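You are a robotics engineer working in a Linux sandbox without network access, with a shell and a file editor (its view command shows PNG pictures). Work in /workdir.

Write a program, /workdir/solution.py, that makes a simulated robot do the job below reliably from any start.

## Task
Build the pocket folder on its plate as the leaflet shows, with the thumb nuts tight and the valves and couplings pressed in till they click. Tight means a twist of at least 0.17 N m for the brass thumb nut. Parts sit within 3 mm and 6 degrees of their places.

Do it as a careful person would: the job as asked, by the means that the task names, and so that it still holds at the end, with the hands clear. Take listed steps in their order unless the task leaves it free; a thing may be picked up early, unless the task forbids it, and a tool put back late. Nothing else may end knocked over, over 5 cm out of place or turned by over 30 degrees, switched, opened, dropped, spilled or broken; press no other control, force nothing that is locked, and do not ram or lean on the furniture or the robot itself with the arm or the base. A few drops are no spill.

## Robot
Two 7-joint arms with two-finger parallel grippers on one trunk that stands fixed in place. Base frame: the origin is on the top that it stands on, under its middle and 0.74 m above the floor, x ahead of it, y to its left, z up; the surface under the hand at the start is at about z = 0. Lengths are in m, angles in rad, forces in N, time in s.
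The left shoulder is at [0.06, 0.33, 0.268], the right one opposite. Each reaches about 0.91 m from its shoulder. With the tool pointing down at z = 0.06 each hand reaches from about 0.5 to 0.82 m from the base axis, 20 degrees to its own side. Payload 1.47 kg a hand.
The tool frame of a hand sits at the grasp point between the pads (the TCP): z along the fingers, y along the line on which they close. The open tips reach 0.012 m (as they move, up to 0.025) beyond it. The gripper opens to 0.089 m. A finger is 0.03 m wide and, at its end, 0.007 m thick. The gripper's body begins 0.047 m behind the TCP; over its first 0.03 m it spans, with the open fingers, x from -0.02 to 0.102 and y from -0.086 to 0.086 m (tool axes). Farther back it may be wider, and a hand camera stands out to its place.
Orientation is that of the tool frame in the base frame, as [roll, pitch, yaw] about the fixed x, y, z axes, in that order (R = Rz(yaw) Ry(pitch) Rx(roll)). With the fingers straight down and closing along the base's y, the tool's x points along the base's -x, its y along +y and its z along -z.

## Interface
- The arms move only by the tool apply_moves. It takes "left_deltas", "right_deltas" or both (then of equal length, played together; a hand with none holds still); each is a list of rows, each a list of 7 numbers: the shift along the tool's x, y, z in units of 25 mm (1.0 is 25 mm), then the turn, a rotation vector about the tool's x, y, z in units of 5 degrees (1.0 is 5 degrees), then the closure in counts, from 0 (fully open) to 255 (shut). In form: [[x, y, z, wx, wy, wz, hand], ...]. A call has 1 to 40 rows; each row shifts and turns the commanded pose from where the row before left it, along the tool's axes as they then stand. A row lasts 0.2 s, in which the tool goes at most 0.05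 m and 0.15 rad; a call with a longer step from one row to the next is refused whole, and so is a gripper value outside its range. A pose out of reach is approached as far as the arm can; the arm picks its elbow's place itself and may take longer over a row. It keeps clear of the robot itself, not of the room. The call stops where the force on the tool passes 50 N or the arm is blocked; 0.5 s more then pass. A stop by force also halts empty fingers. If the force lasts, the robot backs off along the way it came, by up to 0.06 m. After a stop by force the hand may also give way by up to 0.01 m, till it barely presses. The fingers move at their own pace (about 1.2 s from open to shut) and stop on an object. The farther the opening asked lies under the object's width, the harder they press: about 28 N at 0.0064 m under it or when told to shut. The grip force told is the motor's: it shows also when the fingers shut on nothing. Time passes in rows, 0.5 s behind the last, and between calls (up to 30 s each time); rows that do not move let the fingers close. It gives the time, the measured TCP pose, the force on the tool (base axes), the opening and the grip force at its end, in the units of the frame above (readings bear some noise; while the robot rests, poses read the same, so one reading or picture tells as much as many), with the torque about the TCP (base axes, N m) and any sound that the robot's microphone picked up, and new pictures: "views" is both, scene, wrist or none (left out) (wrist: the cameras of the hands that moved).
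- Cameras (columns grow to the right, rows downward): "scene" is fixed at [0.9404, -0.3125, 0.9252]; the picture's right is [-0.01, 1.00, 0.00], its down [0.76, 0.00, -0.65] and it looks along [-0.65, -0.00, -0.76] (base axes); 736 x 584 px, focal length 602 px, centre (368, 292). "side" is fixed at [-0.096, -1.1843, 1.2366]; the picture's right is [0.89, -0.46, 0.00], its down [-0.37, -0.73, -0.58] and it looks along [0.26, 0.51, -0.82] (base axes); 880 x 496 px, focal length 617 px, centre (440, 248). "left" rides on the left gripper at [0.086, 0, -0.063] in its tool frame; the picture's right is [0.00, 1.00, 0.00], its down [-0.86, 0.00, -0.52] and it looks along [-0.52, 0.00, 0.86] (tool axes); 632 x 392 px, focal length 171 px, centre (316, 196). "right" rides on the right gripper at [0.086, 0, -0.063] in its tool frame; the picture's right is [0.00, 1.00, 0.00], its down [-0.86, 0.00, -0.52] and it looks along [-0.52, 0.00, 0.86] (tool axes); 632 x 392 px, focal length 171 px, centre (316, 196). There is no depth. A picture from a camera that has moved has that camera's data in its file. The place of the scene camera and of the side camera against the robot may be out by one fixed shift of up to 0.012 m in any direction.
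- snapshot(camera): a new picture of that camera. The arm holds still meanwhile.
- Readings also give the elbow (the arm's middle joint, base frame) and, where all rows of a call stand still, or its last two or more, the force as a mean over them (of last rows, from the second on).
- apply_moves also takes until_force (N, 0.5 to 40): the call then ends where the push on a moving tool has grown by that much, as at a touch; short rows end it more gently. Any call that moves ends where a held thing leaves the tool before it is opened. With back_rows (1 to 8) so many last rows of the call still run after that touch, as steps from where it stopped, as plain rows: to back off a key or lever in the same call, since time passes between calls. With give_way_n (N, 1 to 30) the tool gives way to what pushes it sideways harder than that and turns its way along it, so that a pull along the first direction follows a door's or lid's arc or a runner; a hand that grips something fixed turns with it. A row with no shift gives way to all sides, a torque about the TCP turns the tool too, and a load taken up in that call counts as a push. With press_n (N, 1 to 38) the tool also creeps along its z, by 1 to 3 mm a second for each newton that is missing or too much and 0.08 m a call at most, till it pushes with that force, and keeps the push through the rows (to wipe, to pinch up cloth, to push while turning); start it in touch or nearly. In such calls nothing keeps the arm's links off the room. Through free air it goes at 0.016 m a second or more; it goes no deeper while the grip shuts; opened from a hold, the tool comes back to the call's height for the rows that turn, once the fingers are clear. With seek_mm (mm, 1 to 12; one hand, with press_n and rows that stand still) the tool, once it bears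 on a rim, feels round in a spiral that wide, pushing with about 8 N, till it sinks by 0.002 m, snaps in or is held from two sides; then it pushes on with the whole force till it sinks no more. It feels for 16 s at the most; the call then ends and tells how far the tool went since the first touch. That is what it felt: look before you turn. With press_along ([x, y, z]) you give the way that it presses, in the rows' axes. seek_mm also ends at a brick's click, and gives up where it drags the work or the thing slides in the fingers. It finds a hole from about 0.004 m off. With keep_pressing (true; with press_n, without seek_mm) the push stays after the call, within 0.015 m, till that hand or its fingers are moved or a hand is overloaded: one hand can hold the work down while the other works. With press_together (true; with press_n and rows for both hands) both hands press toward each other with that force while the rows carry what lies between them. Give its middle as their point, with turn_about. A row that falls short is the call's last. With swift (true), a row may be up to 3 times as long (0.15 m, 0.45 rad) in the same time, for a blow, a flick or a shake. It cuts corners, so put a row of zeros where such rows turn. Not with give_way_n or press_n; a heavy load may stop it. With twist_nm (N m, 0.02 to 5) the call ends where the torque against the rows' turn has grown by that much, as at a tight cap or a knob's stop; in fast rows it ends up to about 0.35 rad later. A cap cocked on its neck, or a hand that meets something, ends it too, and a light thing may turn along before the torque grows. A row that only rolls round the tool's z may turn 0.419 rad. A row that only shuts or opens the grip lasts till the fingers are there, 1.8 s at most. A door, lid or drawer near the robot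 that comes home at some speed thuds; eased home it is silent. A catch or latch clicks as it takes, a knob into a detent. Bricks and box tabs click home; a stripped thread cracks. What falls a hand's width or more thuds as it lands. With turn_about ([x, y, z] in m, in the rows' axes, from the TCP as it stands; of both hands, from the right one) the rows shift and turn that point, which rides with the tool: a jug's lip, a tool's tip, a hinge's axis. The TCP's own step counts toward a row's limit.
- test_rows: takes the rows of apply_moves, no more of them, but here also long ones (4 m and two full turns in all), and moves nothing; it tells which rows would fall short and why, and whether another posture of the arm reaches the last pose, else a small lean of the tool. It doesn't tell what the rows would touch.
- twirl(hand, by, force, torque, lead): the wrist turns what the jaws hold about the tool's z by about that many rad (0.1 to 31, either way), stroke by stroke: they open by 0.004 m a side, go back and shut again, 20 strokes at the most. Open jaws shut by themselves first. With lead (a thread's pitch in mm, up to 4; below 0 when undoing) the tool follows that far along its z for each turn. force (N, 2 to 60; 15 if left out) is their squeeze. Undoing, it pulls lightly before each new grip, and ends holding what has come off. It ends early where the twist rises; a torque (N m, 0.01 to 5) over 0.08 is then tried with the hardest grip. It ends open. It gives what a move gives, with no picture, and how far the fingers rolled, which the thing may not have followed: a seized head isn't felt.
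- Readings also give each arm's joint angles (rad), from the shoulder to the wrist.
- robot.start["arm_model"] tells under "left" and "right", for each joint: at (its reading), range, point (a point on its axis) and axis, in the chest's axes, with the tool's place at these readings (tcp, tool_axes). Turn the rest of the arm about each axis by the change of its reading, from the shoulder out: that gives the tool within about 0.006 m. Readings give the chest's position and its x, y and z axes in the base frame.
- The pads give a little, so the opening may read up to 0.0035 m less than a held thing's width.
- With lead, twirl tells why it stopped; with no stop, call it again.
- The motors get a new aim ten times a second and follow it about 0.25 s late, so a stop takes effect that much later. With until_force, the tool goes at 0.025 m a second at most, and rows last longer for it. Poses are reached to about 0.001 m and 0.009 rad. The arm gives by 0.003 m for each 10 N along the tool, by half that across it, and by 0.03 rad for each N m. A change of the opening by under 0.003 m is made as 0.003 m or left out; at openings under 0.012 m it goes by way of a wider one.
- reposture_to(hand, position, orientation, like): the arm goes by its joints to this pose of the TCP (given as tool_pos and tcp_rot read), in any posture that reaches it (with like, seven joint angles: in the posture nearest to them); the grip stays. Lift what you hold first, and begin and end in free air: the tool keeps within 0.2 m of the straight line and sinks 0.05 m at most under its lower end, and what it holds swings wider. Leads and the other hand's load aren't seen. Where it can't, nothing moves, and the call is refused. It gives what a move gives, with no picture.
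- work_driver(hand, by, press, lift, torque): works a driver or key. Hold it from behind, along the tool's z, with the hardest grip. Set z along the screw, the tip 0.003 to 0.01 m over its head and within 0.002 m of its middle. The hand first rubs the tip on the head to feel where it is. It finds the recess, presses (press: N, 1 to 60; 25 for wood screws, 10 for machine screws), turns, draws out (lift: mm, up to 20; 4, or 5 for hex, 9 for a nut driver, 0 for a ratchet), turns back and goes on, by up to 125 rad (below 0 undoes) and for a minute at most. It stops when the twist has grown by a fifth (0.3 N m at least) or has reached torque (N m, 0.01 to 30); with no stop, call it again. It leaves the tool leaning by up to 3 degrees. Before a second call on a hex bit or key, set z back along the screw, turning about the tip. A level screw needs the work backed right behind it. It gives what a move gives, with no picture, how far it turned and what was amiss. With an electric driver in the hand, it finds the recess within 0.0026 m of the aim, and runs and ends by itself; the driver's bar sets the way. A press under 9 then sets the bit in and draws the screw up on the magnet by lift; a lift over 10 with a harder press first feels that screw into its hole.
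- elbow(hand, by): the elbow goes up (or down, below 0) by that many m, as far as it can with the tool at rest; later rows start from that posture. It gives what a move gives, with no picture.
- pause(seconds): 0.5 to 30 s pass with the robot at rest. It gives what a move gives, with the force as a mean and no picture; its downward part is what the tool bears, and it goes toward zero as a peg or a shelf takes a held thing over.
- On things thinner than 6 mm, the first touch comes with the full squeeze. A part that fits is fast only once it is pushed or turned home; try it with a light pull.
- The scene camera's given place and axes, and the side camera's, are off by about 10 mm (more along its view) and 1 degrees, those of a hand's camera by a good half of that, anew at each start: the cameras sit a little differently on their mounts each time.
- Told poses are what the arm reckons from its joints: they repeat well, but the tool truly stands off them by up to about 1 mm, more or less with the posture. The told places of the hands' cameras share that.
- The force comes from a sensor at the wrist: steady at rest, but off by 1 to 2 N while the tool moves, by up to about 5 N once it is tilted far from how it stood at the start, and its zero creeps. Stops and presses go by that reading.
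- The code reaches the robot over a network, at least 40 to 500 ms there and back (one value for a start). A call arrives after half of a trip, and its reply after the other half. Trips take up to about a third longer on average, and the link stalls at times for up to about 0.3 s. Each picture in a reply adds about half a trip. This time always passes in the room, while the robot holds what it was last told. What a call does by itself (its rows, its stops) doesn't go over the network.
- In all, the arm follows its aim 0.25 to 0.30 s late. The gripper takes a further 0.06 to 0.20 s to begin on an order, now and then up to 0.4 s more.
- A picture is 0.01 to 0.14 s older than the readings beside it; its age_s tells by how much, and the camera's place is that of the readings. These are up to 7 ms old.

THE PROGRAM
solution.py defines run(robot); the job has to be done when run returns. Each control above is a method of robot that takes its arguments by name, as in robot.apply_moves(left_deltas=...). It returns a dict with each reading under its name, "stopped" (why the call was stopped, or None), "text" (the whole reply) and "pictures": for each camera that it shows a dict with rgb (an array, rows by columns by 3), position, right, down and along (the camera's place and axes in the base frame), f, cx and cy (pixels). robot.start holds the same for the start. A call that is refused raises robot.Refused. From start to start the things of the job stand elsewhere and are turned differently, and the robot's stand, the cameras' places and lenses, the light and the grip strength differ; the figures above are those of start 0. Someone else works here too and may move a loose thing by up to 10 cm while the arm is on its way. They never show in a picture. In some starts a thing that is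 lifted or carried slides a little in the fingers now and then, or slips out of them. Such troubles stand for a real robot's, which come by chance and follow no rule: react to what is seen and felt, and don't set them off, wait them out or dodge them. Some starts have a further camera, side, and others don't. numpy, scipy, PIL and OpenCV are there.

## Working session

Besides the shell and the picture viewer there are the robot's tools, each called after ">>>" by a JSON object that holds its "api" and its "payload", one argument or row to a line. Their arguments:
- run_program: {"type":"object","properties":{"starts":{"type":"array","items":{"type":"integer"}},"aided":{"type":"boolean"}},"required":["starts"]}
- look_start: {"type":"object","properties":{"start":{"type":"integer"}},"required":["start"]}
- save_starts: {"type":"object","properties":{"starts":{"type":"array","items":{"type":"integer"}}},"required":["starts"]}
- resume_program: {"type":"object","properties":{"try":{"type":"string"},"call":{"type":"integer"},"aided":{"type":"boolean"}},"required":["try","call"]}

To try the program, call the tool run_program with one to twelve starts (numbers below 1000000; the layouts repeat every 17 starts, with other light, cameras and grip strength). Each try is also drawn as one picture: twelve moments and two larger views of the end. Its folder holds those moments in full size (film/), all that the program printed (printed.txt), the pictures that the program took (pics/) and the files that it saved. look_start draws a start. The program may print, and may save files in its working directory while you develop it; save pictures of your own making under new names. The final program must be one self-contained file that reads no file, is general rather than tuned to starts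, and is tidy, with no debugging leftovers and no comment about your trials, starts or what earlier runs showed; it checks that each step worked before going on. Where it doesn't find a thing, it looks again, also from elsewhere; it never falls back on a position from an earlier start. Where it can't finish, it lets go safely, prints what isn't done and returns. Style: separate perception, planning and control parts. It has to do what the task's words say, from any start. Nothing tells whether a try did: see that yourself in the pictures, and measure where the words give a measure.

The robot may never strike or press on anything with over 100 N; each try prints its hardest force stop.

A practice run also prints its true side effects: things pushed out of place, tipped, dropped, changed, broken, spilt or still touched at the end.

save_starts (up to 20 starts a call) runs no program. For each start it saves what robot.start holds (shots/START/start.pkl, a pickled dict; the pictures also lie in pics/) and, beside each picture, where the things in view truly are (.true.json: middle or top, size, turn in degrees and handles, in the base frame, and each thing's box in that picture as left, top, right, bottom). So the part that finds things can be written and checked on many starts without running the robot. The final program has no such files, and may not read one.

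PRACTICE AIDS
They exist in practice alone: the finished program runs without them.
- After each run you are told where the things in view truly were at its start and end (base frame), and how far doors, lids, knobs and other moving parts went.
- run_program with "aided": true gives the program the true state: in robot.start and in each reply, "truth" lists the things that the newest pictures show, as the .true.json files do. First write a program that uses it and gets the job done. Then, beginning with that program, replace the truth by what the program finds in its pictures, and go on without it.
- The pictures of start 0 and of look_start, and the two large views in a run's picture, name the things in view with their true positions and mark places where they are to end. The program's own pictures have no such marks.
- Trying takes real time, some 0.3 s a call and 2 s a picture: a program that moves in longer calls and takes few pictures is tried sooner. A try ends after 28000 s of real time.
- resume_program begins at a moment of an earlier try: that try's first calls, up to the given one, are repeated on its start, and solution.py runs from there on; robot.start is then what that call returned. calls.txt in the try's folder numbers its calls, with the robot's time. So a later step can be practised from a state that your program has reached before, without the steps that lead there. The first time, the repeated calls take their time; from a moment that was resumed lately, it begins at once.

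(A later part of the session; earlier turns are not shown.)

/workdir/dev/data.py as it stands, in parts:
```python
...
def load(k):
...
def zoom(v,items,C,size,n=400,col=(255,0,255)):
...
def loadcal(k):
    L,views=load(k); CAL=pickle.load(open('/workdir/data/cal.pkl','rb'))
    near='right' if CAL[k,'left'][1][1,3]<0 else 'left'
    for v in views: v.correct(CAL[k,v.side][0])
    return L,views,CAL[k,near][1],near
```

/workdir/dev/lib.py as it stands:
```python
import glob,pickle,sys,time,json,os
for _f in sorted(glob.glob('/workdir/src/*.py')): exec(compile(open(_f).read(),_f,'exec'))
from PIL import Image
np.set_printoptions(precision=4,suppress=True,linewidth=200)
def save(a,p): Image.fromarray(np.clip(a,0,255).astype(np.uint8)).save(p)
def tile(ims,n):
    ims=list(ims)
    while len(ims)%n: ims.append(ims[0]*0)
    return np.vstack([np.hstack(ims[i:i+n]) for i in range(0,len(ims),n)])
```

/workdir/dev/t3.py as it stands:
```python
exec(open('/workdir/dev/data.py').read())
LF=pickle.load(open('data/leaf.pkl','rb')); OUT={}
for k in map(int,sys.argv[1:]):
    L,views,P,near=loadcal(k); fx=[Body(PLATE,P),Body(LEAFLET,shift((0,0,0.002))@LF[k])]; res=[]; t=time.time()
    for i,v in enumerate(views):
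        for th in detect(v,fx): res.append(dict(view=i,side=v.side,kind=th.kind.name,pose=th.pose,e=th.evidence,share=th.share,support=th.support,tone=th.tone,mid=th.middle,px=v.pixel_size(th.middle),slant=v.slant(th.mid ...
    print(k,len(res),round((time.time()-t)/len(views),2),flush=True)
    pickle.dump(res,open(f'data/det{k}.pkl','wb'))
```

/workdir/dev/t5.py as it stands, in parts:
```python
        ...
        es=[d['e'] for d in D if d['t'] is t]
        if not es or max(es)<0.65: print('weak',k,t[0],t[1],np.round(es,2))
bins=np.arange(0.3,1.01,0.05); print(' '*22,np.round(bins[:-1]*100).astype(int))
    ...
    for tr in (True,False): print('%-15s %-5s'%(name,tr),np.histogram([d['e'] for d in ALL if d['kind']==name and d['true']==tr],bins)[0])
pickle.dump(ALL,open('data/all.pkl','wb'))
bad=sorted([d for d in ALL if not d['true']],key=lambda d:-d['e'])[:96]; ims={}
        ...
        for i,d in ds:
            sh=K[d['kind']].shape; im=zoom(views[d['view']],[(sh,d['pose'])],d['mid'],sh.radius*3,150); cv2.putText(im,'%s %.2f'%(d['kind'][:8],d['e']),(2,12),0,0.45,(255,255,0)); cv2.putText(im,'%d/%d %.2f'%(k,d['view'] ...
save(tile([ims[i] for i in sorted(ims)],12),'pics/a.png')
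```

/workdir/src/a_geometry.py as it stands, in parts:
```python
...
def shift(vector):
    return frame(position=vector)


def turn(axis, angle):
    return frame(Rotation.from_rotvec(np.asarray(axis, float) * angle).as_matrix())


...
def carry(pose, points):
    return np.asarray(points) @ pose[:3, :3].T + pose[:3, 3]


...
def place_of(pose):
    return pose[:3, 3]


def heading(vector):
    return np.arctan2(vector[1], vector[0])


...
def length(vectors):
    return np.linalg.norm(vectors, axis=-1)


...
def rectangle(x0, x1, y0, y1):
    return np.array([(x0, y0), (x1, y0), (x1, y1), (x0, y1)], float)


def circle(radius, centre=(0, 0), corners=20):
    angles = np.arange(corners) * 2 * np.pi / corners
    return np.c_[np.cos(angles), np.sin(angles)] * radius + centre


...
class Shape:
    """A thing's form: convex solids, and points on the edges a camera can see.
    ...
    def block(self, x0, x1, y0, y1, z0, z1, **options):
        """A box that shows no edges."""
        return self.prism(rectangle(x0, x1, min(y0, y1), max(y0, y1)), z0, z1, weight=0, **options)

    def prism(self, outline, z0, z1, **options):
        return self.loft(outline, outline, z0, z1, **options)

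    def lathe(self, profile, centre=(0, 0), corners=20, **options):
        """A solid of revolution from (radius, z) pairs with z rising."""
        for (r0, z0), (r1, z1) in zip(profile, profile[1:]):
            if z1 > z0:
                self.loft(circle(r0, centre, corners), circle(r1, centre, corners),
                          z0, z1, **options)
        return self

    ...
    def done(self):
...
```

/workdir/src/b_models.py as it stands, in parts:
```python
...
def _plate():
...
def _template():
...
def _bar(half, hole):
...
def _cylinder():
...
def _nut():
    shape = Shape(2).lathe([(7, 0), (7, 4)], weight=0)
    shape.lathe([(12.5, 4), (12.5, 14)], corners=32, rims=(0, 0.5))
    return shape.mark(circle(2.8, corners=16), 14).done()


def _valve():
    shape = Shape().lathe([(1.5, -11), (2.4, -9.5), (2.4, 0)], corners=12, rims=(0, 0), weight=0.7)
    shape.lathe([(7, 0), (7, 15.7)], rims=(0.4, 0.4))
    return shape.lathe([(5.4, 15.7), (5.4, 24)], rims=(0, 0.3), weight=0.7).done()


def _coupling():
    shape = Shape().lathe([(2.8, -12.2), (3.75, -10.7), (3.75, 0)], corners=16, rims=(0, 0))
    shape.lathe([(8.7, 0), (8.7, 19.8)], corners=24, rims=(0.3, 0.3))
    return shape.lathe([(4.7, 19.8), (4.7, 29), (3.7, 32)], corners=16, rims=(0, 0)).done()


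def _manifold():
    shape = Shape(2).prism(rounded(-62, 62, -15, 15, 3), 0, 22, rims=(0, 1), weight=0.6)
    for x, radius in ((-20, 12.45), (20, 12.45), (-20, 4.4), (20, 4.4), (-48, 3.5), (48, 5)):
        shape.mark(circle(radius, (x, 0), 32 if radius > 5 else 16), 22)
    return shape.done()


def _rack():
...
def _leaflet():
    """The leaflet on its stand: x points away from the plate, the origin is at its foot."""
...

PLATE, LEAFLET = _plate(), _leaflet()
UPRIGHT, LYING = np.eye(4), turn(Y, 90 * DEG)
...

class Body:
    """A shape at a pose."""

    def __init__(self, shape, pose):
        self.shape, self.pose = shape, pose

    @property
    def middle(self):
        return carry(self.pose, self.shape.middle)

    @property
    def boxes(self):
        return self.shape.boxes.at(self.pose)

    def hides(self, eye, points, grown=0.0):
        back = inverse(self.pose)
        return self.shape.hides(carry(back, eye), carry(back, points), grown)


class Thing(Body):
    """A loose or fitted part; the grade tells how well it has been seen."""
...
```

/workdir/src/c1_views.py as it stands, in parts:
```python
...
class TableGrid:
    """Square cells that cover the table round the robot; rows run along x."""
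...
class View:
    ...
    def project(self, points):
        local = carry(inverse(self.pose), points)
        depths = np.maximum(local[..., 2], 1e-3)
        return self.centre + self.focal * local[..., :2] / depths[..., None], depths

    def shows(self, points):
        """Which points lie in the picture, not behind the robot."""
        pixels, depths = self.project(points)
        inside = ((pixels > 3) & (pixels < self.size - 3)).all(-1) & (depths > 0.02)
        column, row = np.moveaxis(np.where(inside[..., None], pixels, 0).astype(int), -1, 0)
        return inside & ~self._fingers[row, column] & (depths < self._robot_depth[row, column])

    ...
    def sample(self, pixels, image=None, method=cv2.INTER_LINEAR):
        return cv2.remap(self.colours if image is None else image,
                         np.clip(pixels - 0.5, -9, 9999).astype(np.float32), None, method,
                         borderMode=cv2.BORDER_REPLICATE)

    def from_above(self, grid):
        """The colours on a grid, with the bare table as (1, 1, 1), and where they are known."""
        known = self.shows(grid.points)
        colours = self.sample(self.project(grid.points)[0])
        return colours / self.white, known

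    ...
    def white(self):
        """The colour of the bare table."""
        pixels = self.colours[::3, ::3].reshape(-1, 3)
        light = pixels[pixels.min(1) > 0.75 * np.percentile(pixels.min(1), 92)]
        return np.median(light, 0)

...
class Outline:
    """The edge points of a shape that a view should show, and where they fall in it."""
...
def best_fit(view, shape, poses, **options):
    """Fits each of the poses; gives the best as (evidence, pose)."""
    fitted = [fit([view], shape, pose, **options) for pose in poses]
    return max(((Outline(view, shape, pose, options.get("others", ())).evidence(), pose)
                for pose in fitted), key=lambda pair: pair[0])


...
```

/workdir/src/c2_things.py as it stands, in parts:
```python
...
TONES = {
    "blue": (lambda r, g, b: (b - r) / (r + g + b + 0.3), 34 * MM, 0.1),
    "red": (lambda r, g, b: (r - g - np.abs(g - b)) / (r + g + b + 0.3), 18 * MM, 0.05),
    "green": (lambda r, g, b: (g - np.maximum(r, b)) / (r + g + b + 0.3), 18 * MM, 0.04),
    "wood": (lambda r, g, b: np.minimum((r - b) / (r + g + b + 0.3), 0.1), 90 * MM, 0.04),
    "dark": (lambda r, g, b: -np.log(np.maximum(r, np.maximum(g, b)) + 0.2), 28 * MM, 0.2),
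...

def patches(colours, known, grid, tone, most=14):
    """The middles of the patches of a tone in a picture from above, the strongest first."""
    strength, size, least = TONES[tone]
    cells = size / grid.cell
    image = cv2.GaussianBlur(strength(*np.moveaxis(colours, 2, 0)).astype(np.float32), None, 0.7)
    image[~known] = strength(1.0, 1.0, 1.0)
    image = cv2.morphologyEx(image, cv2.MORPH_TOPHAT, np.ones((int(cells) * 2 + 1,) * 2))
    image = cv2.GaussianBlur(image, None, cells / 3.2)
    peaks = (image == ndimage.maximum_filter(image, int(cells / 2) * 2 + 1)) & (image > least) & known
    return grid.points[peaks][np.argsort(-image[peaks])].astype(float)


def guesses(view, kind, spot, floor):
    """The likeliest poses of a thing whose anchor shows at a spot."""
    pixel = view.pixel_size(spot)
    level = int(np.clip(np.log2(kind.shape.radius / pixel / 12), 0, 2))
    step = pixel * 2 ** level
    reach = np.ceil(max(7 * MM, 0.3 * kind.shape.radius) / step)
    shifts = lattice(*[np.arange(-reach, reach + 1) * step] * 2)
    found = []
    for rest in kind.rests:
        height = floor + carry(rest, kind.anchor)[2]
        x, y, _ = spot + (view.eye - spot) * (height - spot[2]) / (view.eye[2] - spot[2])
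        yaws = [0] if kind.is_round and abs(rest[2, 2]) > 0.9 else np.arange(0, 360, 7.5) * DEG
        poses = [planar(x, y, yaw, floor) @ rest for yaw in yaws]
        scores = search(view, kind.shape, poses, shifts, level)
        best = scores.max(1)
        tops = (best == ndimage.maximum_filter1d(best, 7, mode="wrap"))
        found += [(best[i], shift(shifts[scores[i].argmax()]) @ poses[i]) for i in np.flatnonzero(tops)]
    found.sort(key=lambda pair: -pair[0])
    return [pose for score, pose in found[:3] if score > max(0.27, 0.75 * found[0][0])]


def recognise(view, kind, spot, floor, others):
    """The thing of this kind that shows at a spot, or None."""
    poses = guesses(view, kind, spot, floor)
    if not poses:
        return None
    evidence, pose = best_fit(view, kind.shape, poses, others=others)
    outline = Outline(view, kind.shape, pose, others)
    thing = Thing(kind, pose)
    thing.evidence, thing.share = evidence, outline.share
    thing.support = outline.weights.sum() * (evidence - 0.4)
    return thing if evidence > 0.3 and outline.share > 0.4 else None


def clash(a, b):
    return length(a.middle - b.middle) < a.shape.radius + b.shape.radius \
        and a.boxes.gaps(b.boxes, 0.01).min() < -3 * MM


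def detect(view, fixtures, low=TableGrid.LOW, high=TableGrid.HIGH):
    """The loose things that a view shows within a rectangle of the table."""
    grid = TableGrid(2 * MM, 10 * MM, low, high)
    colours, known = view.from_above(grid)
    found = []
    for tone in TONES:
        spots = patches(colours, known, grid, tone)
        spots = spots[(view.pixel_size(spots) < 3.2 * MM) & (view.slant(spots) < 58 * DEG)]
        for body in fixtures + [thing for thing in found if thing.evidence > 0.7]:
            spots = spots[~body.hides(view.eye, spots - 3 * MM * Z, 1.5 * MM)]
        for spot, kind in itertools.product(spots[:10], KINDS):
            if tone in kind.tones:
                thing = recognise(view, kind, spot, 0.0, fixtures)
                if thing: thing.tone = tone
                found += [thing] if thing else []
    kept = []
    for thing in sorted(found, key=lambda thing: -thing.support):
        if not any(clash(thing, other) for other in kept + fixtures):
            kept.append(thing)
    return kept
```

View /workdir/pics/a.png

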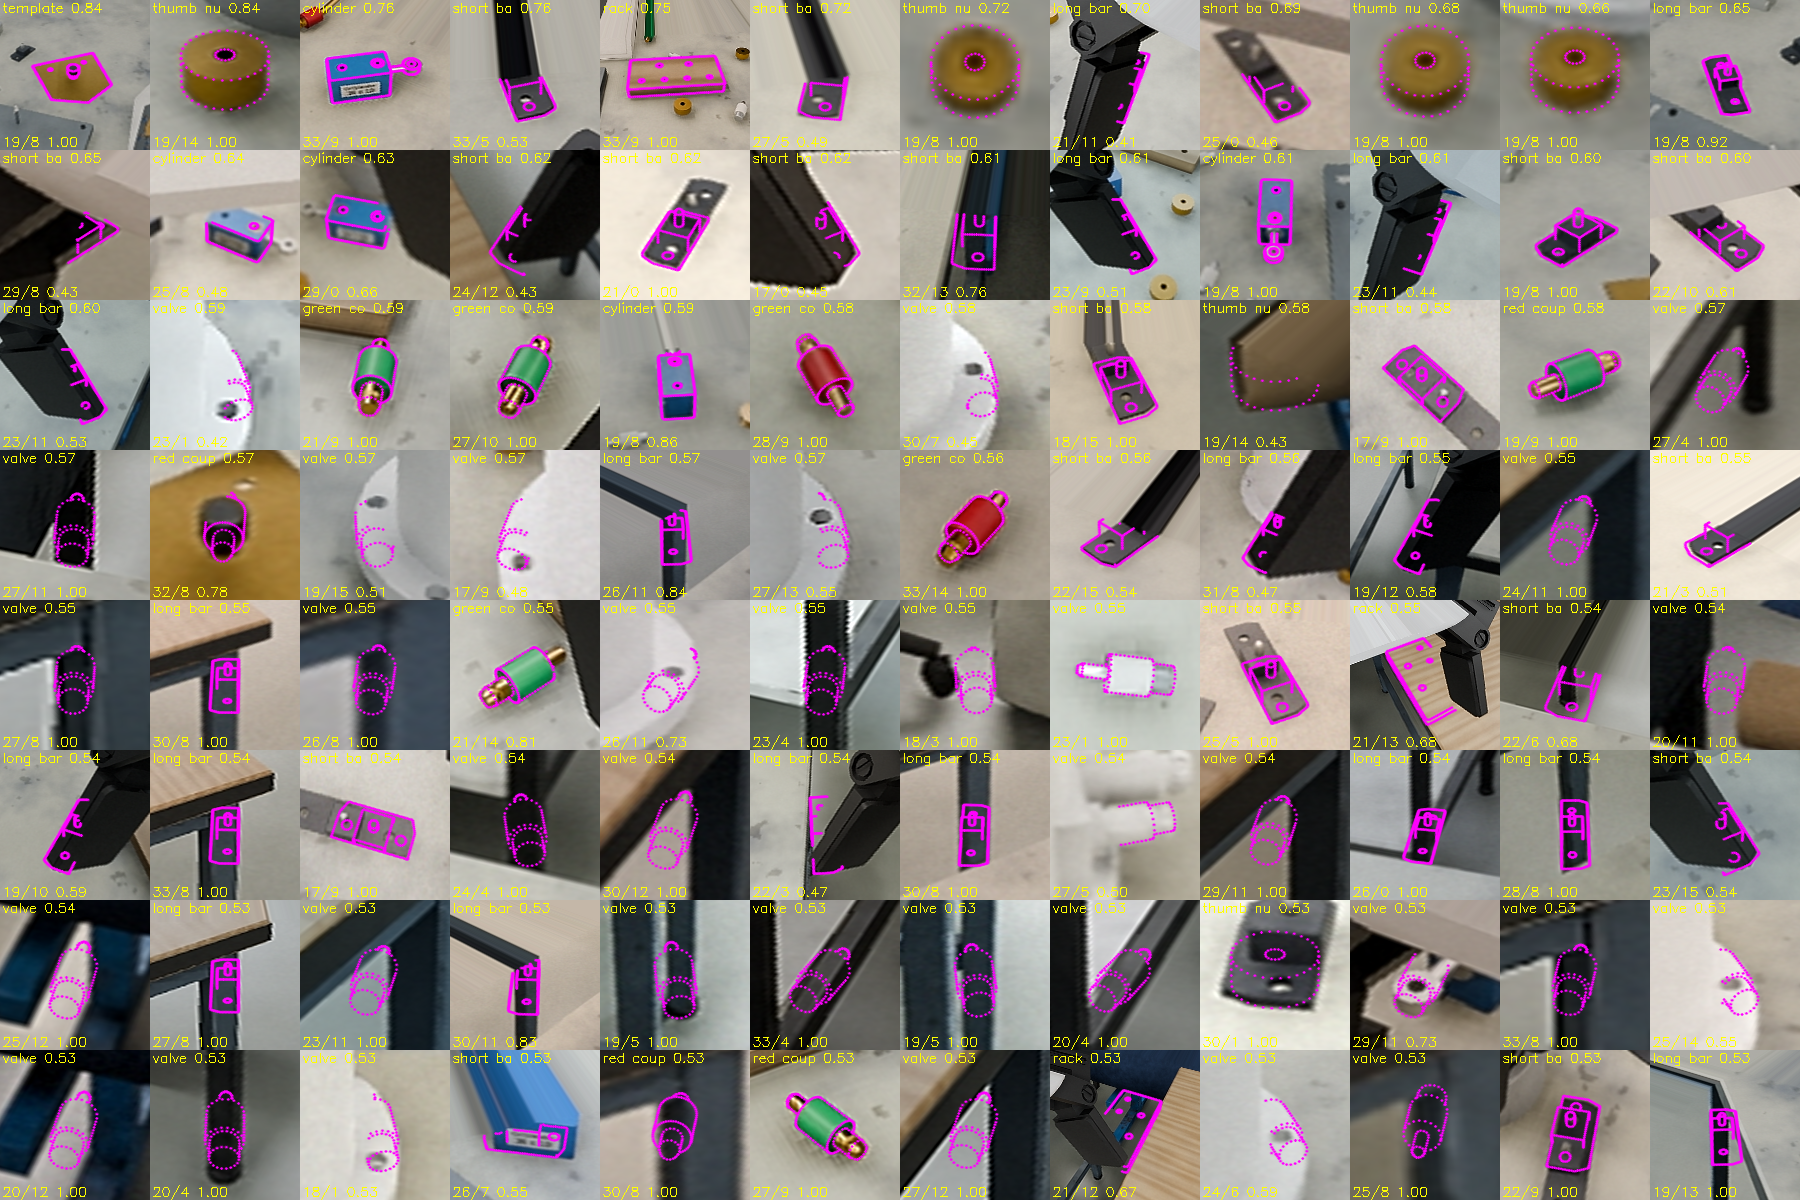

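```bash
cd /workdir; cat > dev/t6.py <<'E'
exec(open('/workdir/dev/data.py').read())
def foot():
    s=Shape(3).lathe([(63,0),(63,11)],corners=24).lathe([(46,11),(46,60)],corners=16)
    s.prism(rectangle(-92,-40,-28,28),22,56)
    return s.done()
def mast():
    s=Shape(3).lathe([(46,0),(46,45)],corners=16).lathe([(38,45),(38,85)],corners=16)
    s.prism(rectangle(-125,60,-28,28),85,125)
    return s.done()
F,M=foot(),mast(); ims=[]
for k in (20,17,22,26):
    L,views,P,near=loadcal(k)
    for v in views:
        if v.side!=near: continue
        v._robot_depth[:]=9
        for sh,c in ((F,(0.06,0.33,0)),(F,(0.06,-0.33,0)),(M,(0,0,0))):
            C=np.array(c)+(0,0,0.03)
            if v.shows(C[None])[0] and length(v.eye-C)<0.42 and len(ims)<20: ims.append(zoom(v,[(sh,shift(c))],C,0.25,370))
save(tile(ims,5),'pics/a.png')
E
python dev/t6.py
```

```text
(no output)
```

View /workdir/pics/a.png

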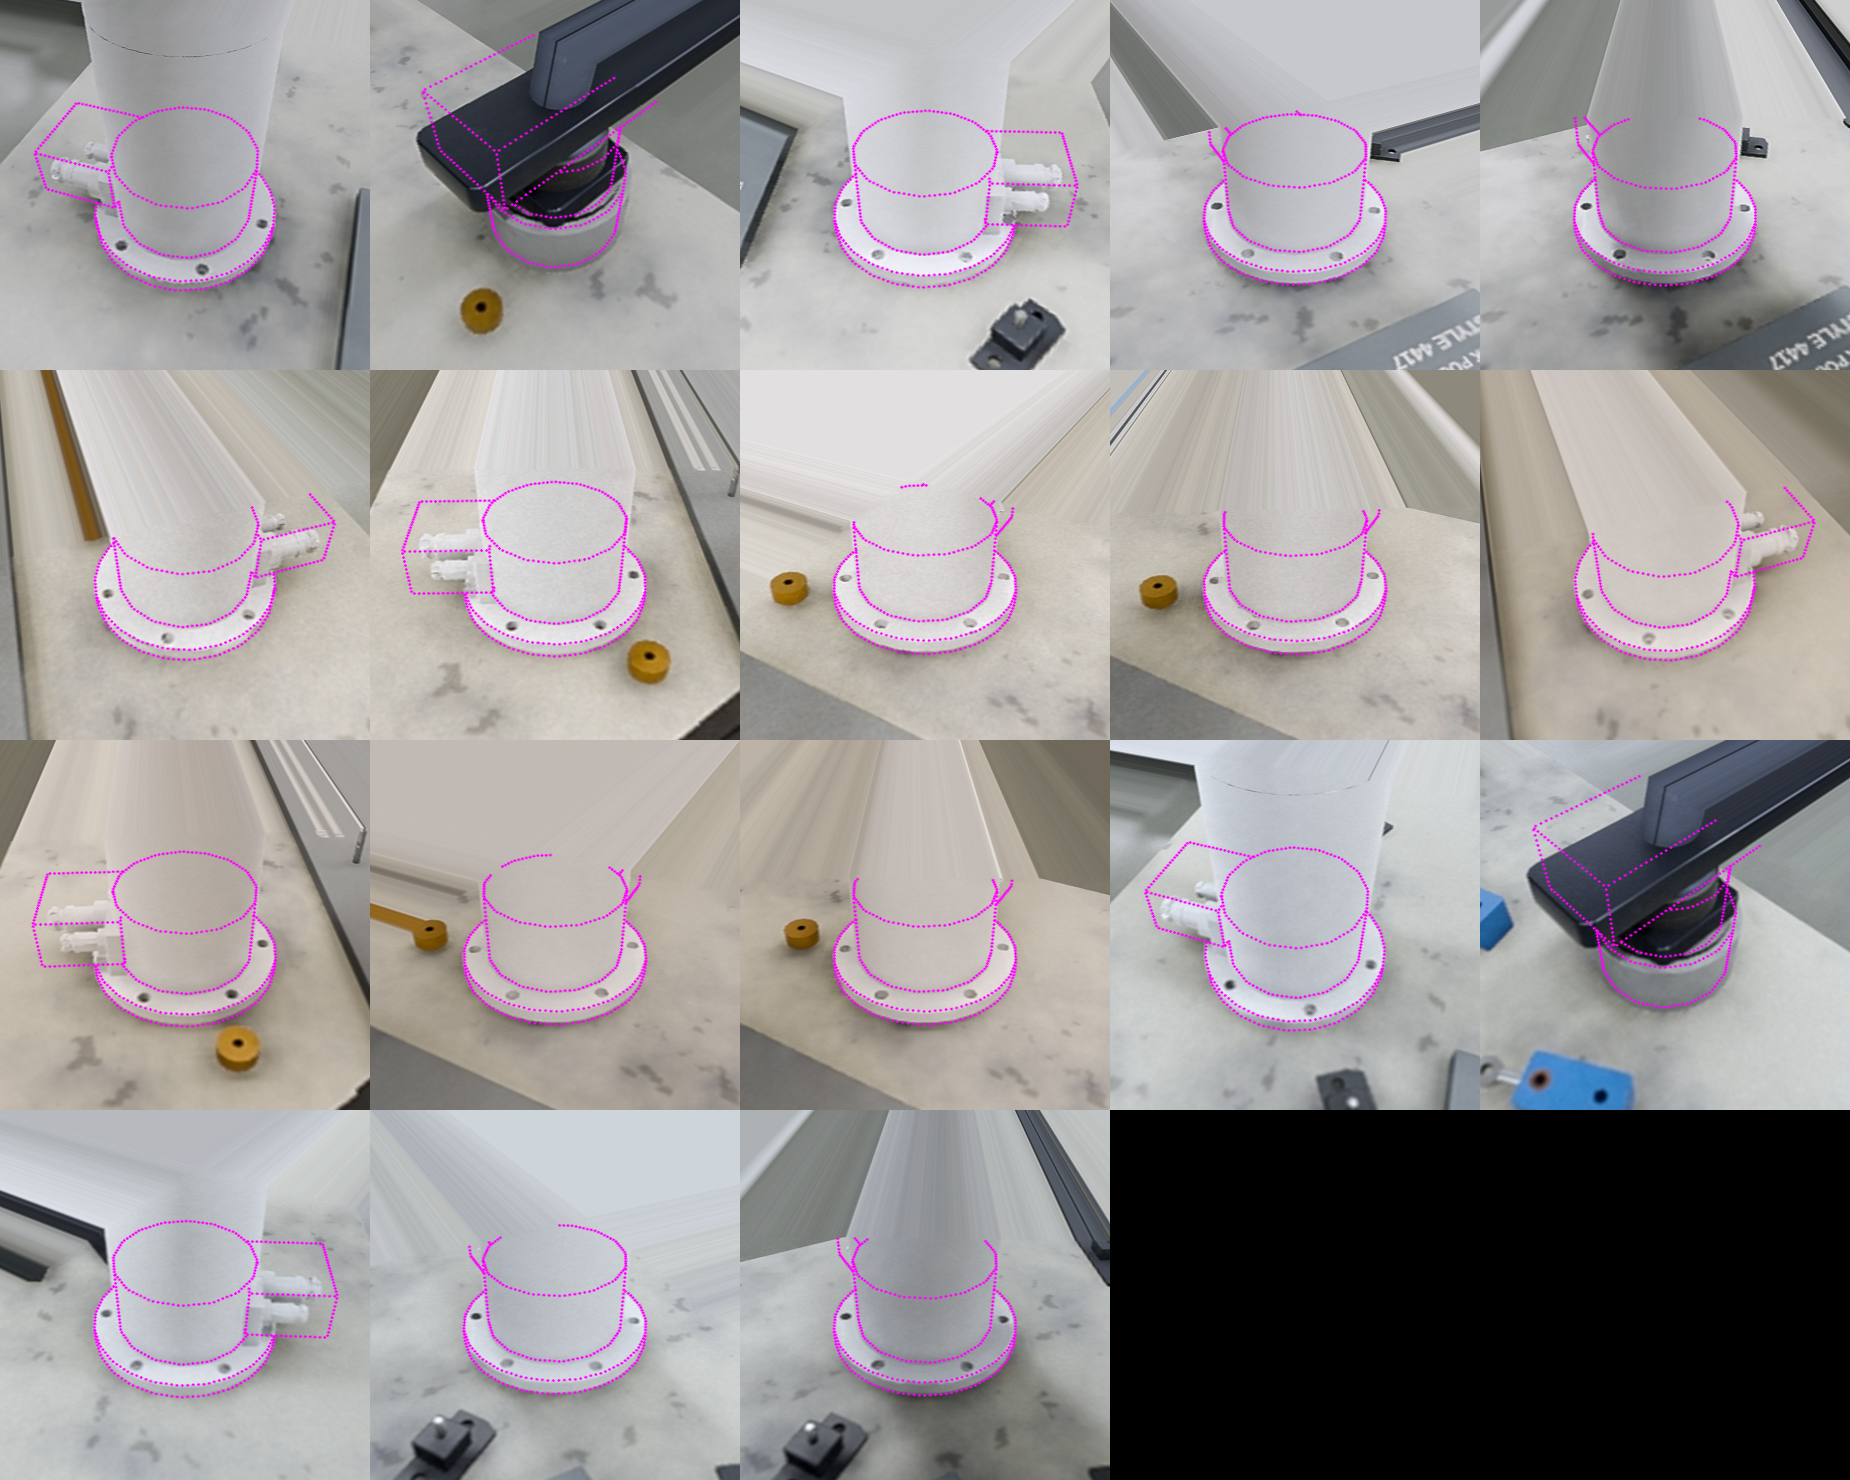

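```bash
cd /workdir; python - <<'E'
p='/workdir/src/b_models.py'; s=open(p).read()
a=s.index("PLATE, LEAFLET = _plate()"); b=s.index("class Body:")
s=s[:a]+'''def _foot():
    """The flange on which an arm stands, with its plugs."""
    shape = Shape().block(-92, -40, -28, 28, 15, 56)
    for angle in range(0, 180, 30):
        shape.block(-63, 63, -17, 17, 0, 11, at=turn(Z, angle * DEG))
    return shape.done()


PLATE, LEAFLET, FOOT = _plate(), _leaflet(), _foot()
UPRIGHT, LYING = np.eye(4), turn(Y, 90 * DEG)


class Kind:
    """What the things of one kind share.

    tones: the colours that give it away; they show at the core points (mm).
    rests: the ways in which it lies on a flat top.
    """

    def __init__(self, name, count, shape, tones, core, rests=(UPRIGHT,), is_round=False):
        self.name, self.count, self.shape, self.tones = name, count, shape, tones
        self.core, self.is_round = np.array(core) * MM, is_round
        self.anchor = self.core.mean(0)
        self.rests = []
        for rest in rests:
            x, y, _ = carry(rest, self.anchor)
            self.rests.append(shift((-x, -y, -carry(rest, shape.corners)[:, 2].min())) @ rest)


def _row(start, end):
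    return np.linspace(start, end, 6)


def _ring(radius, x, z):
    return np.c_[circle(radius, (x, 0), 6), np.full(6, z)]


RACK = Kind("rack", 1, _rack(), ["wood"], _row((-60, 0, 16), (60, 0, 16)))
TEMPLATE = Kind("template", 1, _template(), ["dark"], _ring(5, 0, 19))
LONG_BAR = Kind("long bar", 2, _bar(48, 32), ["dark"], _row((-42, -7, 5), (42, -7, 5)))
SHORT_BAR = Kind("short bar", 2, _bar(28, 20), ["dark"], _row((-22, -7, 5), (22, -7, 5)))
CYLINDER = Kind("cylinder", 4, _cylinder(), ["blue"], _row((-7, 0, 22), (37, 0, 22)))
NUT = Kind("thumb nut", 4, _nut(), ["brass", "light"], _ring(8, 0, 12), is_round=True)
VALVE = Kind("valve", 4, _valve(), ["light"], _row((-4, 0, 4), (-4, 0, 12)), [LYING], True)
MANIFOLD = Kind("manifold", 1, _manifold(), ["red"], _ring(8.5, -20, 22))
RED_COUPLING, GREEN_COUPLING = (
    Kind(f"{tone} coupling", 1, _coupling(), [tone], _row((-5, 0, 5), (-5, 0, 15)), [LYING], True)
    for tone in ("red", "green"))
KINDS = [RACK, TEMPLATE, LONG_BAR, SHORT_BAR, CYLINDER, NUT, VALVE, MANIFOLD, RED_COUPLING,
         GREEN_COUPLING]


'''+s[b:]
open(p,'w').write(s)
p='/workdir/src/c2_things.py'; s=open(p).read()
s=s.replace("reach = np.ceil(max(7 * MM, 0.3 * kind.shape.radius) / step)","reach = np.ceil(max(7 * MM, 0.65 * length(kind.core - kind.anchor).max()) / step)")
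a=s.index("def recognise"); b=s.index("def clash")
s=s[:a]+'''def is_bare(colours):
    """Which of these colours may be the table's."""
    return (colours.min(-1) > 0.6) & (colours.min(-1) > 0.85 * colours.max(-1))


def stands_out(view, thing, tone, others):
    """How far a thing's core differs in its tone from the surroundings, and how bare they are."""
    angles = np.arange(24) * 15 * DEG
    outward = np.c_[np.cos(angles), np.sin(angles), 0 * angles]
    corners = carry(thing.pose, thing.shape.corners)
    floor = corners[:, 2].min()
    shadow = view.eye + (corners - view.eye) * ((view.eye[2] - floor) / (view.eye[2] - corners[:, 2:]))
    ring = shadow[(outward @ shadow.T).argmax(1)] + 5 * MM * outward + MM * Z
    ring = ring[view.shows(ring)]
    for other in others:
        ring = ring[~other.hides(view.eye, ring)]
    core = carry(thing.pose, thing.kind.core)
    core = core[view.shows(core)]
    if len(ring) < 6 or len(core) < 4:
        return 0, 0
    around, inside = (view.sample(view.project(points)[0][None])[0] / view.white
                      for points in (ring, core))
    strength, _, least = TONES[tone]
    return ((np.percentile(strength(*inside.T), 30) - np.median(strength(*around.T))) / least,
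            is_bare(around).mean())


def recognise(view, kind, tone, spot, floor, others):
    """The thing of this kind that shows at a spot, or None."""
    poses = guesses(view, kind, spot, floor)
    if not poses:
        return None
    evidence, pose = best_fit(view, kind.shape, poses, others=others)
    outline = Outline(view, kind.shape, pose, others)
    thing = Thing(kind, pose)
    thing.evidence, thing.share = evidence, outline.share
    thing.contrast, thing.bare = stands_out(view, thing, tone, others)
    thing.support = outline.weights.sum() * (evidence - 0.4)
    return thing if evidence > 0.3 and outline.share > 0.55 and thing.contrast > 0.7 and thing.bare > 0.3 else None


'''+s[b:]
s=s.replace("recognise(view, kind, spot, 0.0, fixtures)","recognise(view, kind, tone, spot, 0.0, fixtures)")
s=s.replace('''    found = []
    for tone in TONES:
        spots = patches(colours, known, grid, tone)
''','''    table = cv2.blur((is_bare(colours) & known).astype(np.float32), (75, 75)) \\
        > 0.3 * cv2.blur(known.astype(np.float32), (75, 75))
    found = []
    for tone in TONES:
        spots = patches(colours, known & table, grid, tone)
''').replace(", tone, most=14)",", tone)")
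open(p,'w').write(s)
E
sed -i "s/fx=\[Body(PLATE,P),/fx=[Body(FOOT,shift((.06,.33,0))),Body(FOOT,shift((.06,-.33,0))),Body(PLATE,P),/; s/e=th.evidence,/e=th.evidence,contrast=th.contrast,bare=th.bare,/" dev/t3.py
sed -i "s/'%d\/%d %.2f'%(k,d\['view'\],d\['share'\])/'%d\/%d c%.1f b%.1f'%(k,d['view'],d['contrast'],d['bare'])/; s/if not es or max(es)<0.65/if not es or max(es)<(0.4 if t[0]=='valve' else 0.55)/" dev/t5.py
export OMP_NUM_THREADS=1; (python dev/t3.py 17 18 19 20 21 22 23 24 & python dev/t3.py 25 26 27 28 29 30 31 32 33; wait) | tr '\n' ';'; python dev/t5.py
```

```text
17 76 1.86;25 102 2.01;18 81 1.97;26 107 2.2;19 93 2.25;27 120 2.39;20 96 2.07;28 102 2.48;21 102 2.29;29 101 2.14;22 85 1.97;30 99 2.27;23 110 2.07;31 98 2.22;24 101 2.14;32 109 2.37;33 105 2.24;weak 18 valve [ 0.328 -0.588  0.007] [0.36]
weak 18 valve [ 0.548 -0.609  0.007] [0.33]
weak 19 cylinder [-0.169  0.029  0.015] []
weak 19 valve [-0.037 -0.105  0.007] []
weak 20 valve [ 0.297 -0.204  0.007] [0.36 0.4 ]
weak 22 valve [ 0.411 -0.505  0.007] [0.36]
weak 22 green coupling [ 0.2023 -0.5913  0.0087] [0.34 0.5 ]
weak 24 valve [0.045 0.2   0.007] [0.33]
weak 24 red coupling [0.2346 0.0352 0.0087] [0.32 0.42 0.41 0.39]
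weak 26 valve [ 0.365 -0.476  0.007] [0.33]
weak 26 valve [ 0.512 -0.335  0.007] [0.36 0.35]
weak 26 red coupling [ 0.382  -0.1518  0.0087] [0.37 0.41 0.52 0.32 0.39]
                       [30 35 40 45 50 55 60 65 70 75 80 85 90 95]
rack            True  [ 0  0  1  0  3 10 14 17  3 15 19 13  4  0]
rack            False [3 2 1 1 0 0 0 0 0 1 0 0 0 0]
template        True  [ 0  0  0  0  0  0  0  0  0  0  3 26 17  0]
template        False [3 0 1 0 0 0 0 0 0 0 0 0 0 0]
long bar        True  [ 0  0  0  0  1  1  8 12 35 40  6  2  0  0]
long bar        False [43 18 20 15 10  1  1  1  0  0  0  0  0  0]
short bar       True  [ 0  0  2  2  3 10 16 27 40  3  1  0  0  0]
short bar       False [22 16 10  7 13  5  3  0  0  0  0  0  0  0]
cylinder        True  [ 0  2  1  1  2 19 50 29 27 52 93  5  0  0]
cylinder        False [4 4 0 2 0 0 2 0 0 1 0 0 0 0]
thumb nut       True  [  0   2   4   6   8  13  12  26  61  53 110  63   0   0]
thumb nut       False [11  7  5  1  1  0  0  2  1  0  1  0  0  0]
valve           True  [14 26 41 44 24  2  0  0  0  0  0  0  0  0]
valve           False [34 16 16 10  3  0  0  0  0  0  0  0  0  0]
manifold        True  [ 0  0  0  0  0  0  1  3  2  7 11 11  7  0]
manifold        False [0 0 0 0 0 0 0 0 0 0 0 0 0 0]
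red coupling    True  [10 10 24  4 10 15  7  5  3  0  0  0  0  0]
red coupling    False [4 3 2 2 2 0 0 0 0 0 0 0 0 0]
green coupling  True  [ 7 14  8  6 10 14  9  7  1  0  1  0  0  0]
green coupling  False [1 2 0 1 0 1 0 0 0 0 0 0 0 0]
```

View /workdir/pics/a.png

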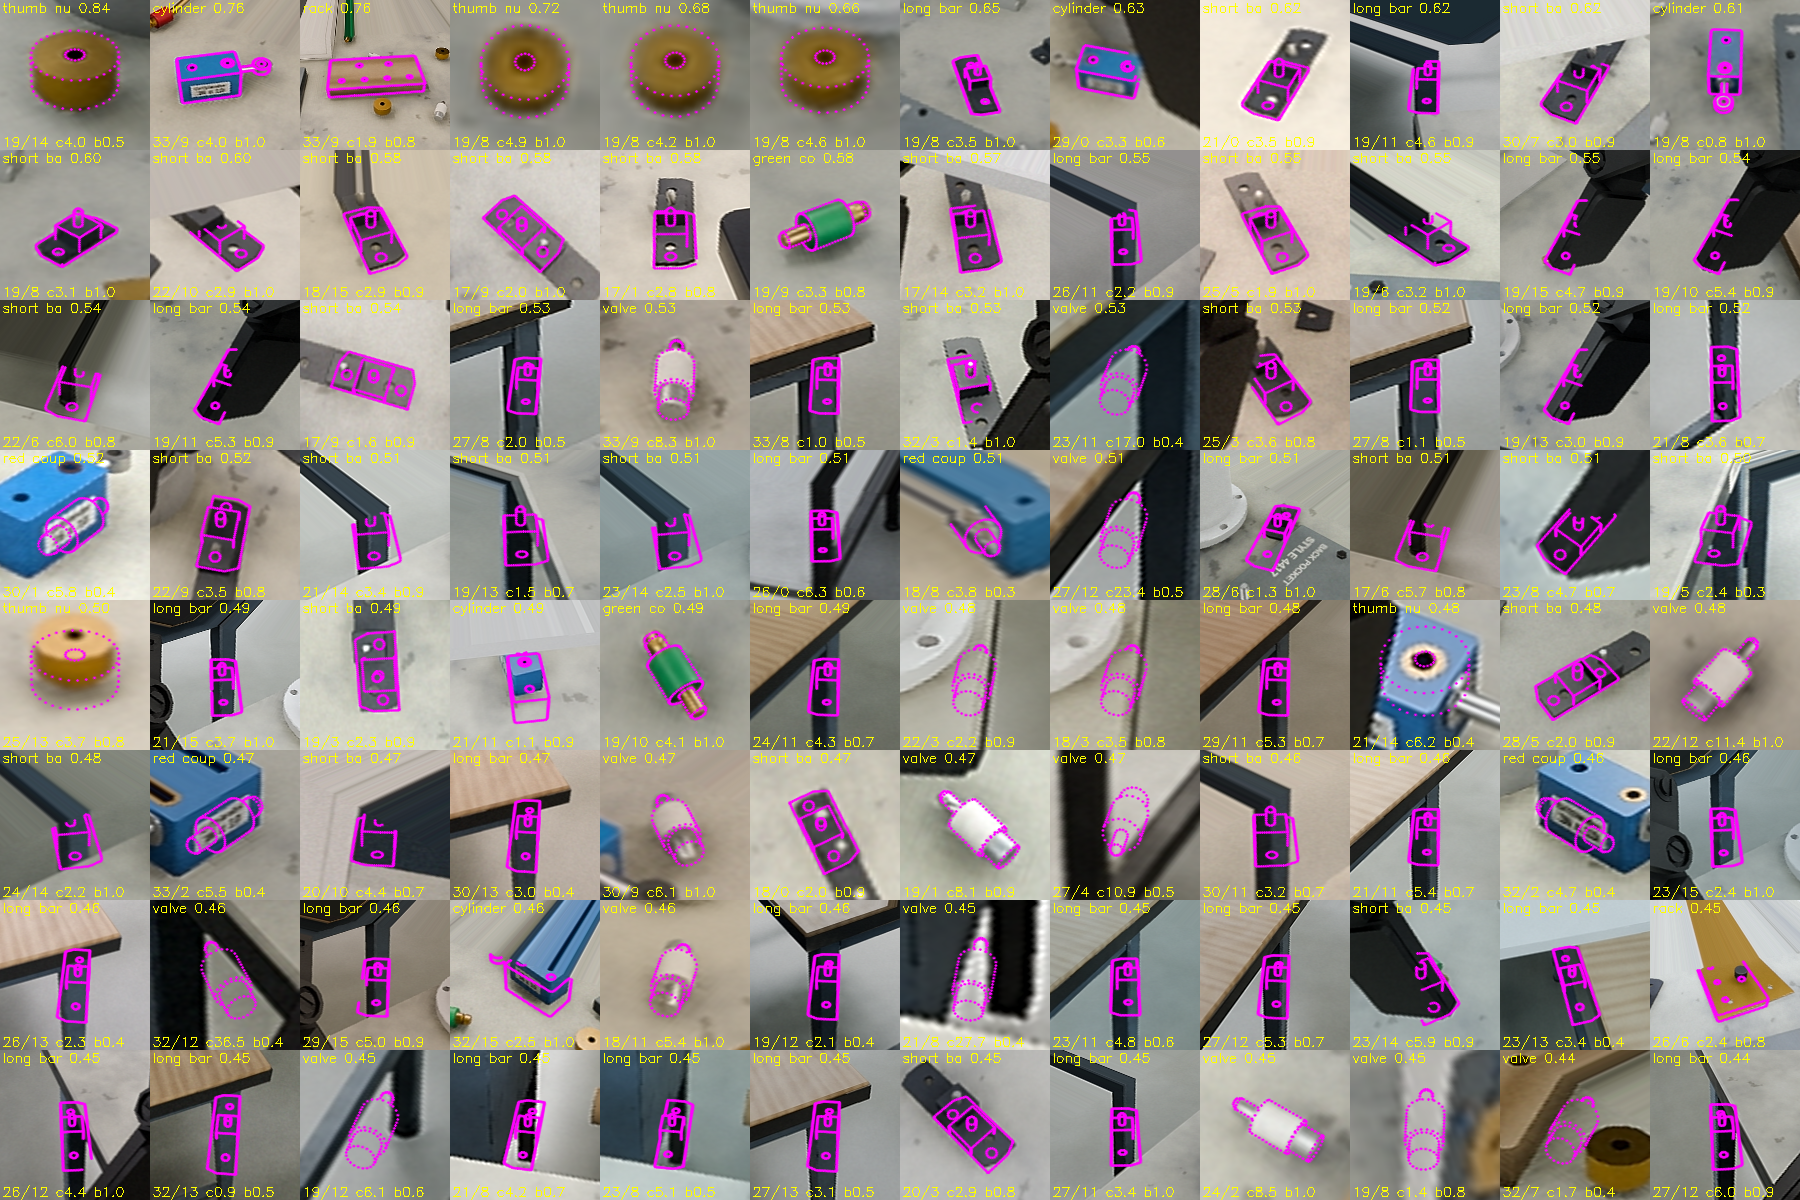

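```bash
cd /workdir; cat > dev/t6.py <<'E'
exec(open('/workdir/dev/data.py').read())
ALL=pickle.load(open('data/all.pkl','rb'))
for k,i in ((17,9),(25,5),(19,3),(28,5),(20,3),(21,0)):
    L,views,P,near=loadcal(k); v=views[i]
    print(k,'white',[int(w.white[1]) for w in views])
    for d in ALL:
        if d['k']==k and d['view']==i and d['kind']=='short bar' and not d['true'] and d['e']>0.44:
            grid=TableGrid(2*MM,10*MM); c,kn=v.from_above(grid); sp=patches(c,kn,grid,'dark'); sp=sp[length(sp-d['mid'])<0.06]; print(d['mid'],sp,d['support'])
            for s in sp:
                for g in guesses(v,LONG_BAR,s,0):
                    e,p=best_fit(v,LONG_BAR.shape,[g]); th=Thing(LONG_BAR,p); print('   ',place_of(g),heading(g[:3,0])/DEG,e,place_of(p),stands_out(v,th,'dark',[]))
E
python dev/t6.py
```

```text
17 white [186, 199, 205, 200, 178, 168, 177, 189, 209, 185, 199, 197, 201, 200, 198, 196]
[ 0.0599 -0.1674  0.0135] [[ 0.07  -0.14   0.01 ]
 [ 0.062 -0.17   0.01 ]] 36.52825508301291
    [ 0.0673 -0.1475  0.    ] -105.0 0.8000055900639413 [ 0.0674 -0.1487 -0.    ] (np.float32(1.7709922), np.float64(1.0))
    [ 0.0647 -0.1466  0.    ] 75.0 0.5522624227280725 [ 0.0616 -0.147  -0.    ] (np.float32(1.9757323), np.float64(1.0))
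    [ 0.0673 -0.1482  0.    ] -105.0 0.8002091720792963 [ 0.0674 -0.1487 -0.    ] (np.float32(1.7706032), np.float64(1.0))
    [ 0.0647 -0.1473  0.    ] 75.0 0.5517556247441796 [ 0.0616 -0.1472 -0.    ] (np.float32(1.9752033), np.float64(1.0))
[ 0.0691 -0.1282  0.0135] [[ 0.07  -0.14   0.01 ]
 [ 0.062 -0.17   0.01 ]] 28.614145704781347
    [ 0.0673 -0.1475  0.    ] -105.0 0.8000055900639413 [ 0.0674 -0.1487 -0.    ] (np.float32(1.7709922), np.float64(1.0))
    [ 0.0647 -0.1466  0.    ] 75.0 0.5522624227280725 [ 0.0616 -0.147  -0.    ] (np.float32(1.9757323), np.float64(1.0))
    [ 0.0673 -0.1482  0.    ] -105.0 0.8002091720792963 [ 0.0674 -0.1487 -0.    ] (np.float32(1.7706032), np.float64(1.0))
    [ 0.0647 -0.1473  0.    ] 75.0 0.5517556247441796 [ 0.0616 -0.1472 -0.    ] (np.float32(1.9752033), np.float64(1.0))
25 white [181, 173, 183, 191, 198, 188, 196, 165, 197, 191, 183, 174, 181, 188, 195, 199]
[0.2464 0.5132 0.0135] [[0.254  0.5181 0.01  ]] 30.739561781984648
    [0.2694 0.515  0.    ] 0.0 0.7813000895822176 [ 0.2672  0.5163 -0.    ] (np.float32(1.8278685), np.float64(1.0))
    [0.2666 0.5122 0.    ] 180.0 0.5155537543196561 [ 0.2673  0.5104 -0.    ] (np.float32(1.5381672), np.float64(1.0))
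19 white [224, 223, 205, 201, 196, 204, 209, 215, 158, 173, 170, 164, 171, 160, 173, 168]
[0.4861 0.4531 0.0135] [[0.488  0.4201 0.01  ]
 [0.486  0.4481 0.01  ]] 18.482497248824366
    [0.4902 0.4339 0.    ] -90.00000000000001 0.7944188176174042 [ 0.4902  0.4337 -0.    ] (np.float32(2.4523544), np.float64(1.0))
    [0.4872 0.4339 0.    ] 89.99999999999999 0.5997688043654007 [0.4842 0.4333 0.    ] (np.float32(2.503075), np.float64(1.0))
    [0.4909 0.4332 0.    ] -82.5 0.7945203115623469 [ 0.4902  0.4337 -0.    ] (np.float32(2.4523544), np.float64(1.0))
    [0.4879 0.4323 0.    ] 89.99999999999999 0.6000215870734663 [0.4842 0.4333 0.    ] (np.float32(2.5075235), np.float64(1.0))
28 white [177, 173, 180, 164, 162, 160, 173, 185, 160, 153, 169, 162, 143, 154, 151, 158]
[0.1784 0.5244 0.0134] [[0.172  0.5101 0.01  ]] 16.925370941269883
    [0.1784 0.5045 0.    ] 97.5 0.7502380519757595 [ 0.1775  0.5032 -0.    ] (np.float32(2.311449), np.float64(1.0))
    [0.1818 0.5037 0.    ] -82.5 0.47192918175300463 [ 0.1834  0.5038 -0.    ] (np.float32(2.402527), np.float64(1.0))
20 white [201, 177, 203, 190, 204, 207, 190, 198, 187, 170, 167, 176, 172, 164, 163, 174]
[0.4042 0.5056 0.0135] [[0.39   0.5081 0.01  ]] 9.555001375538609
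    [0.3858 0.5164 0.    ] -22.499999999999993 0.7842118915305115 [ 0.3856  0.5155 -0.    ] (np.float32(3.3387856), np.float64(1.0))
    [0.3833 0.512  0.    ] 157.5 0.5610908449213893 [ 0.3836  0.5099 -0.    ] (np.float32(3.4402595), np.float64(1.0))
21 white [229, 184, 204, 225, 192, 197, 197, 193, 189, 180, 187, 188, 183, 196, 194, 195]
[0.2118 0.6912 0.0135] [[0.216  0.6981 0.01  ]] 22.664998428557627
    [0.2184 0.7113 0.    ] -97.5 0.7423647640872336 [ 0.2165  0.7117 -0.    ] (np.float32(3.3621733), np.float64(1.0))
    [0.2129 0.7103 0.    ] 82.5 0.5999973619845933 [ 0.2105  0.7127 -0.    ] (np.float32(3.2487621), np.float64(1.0))
```

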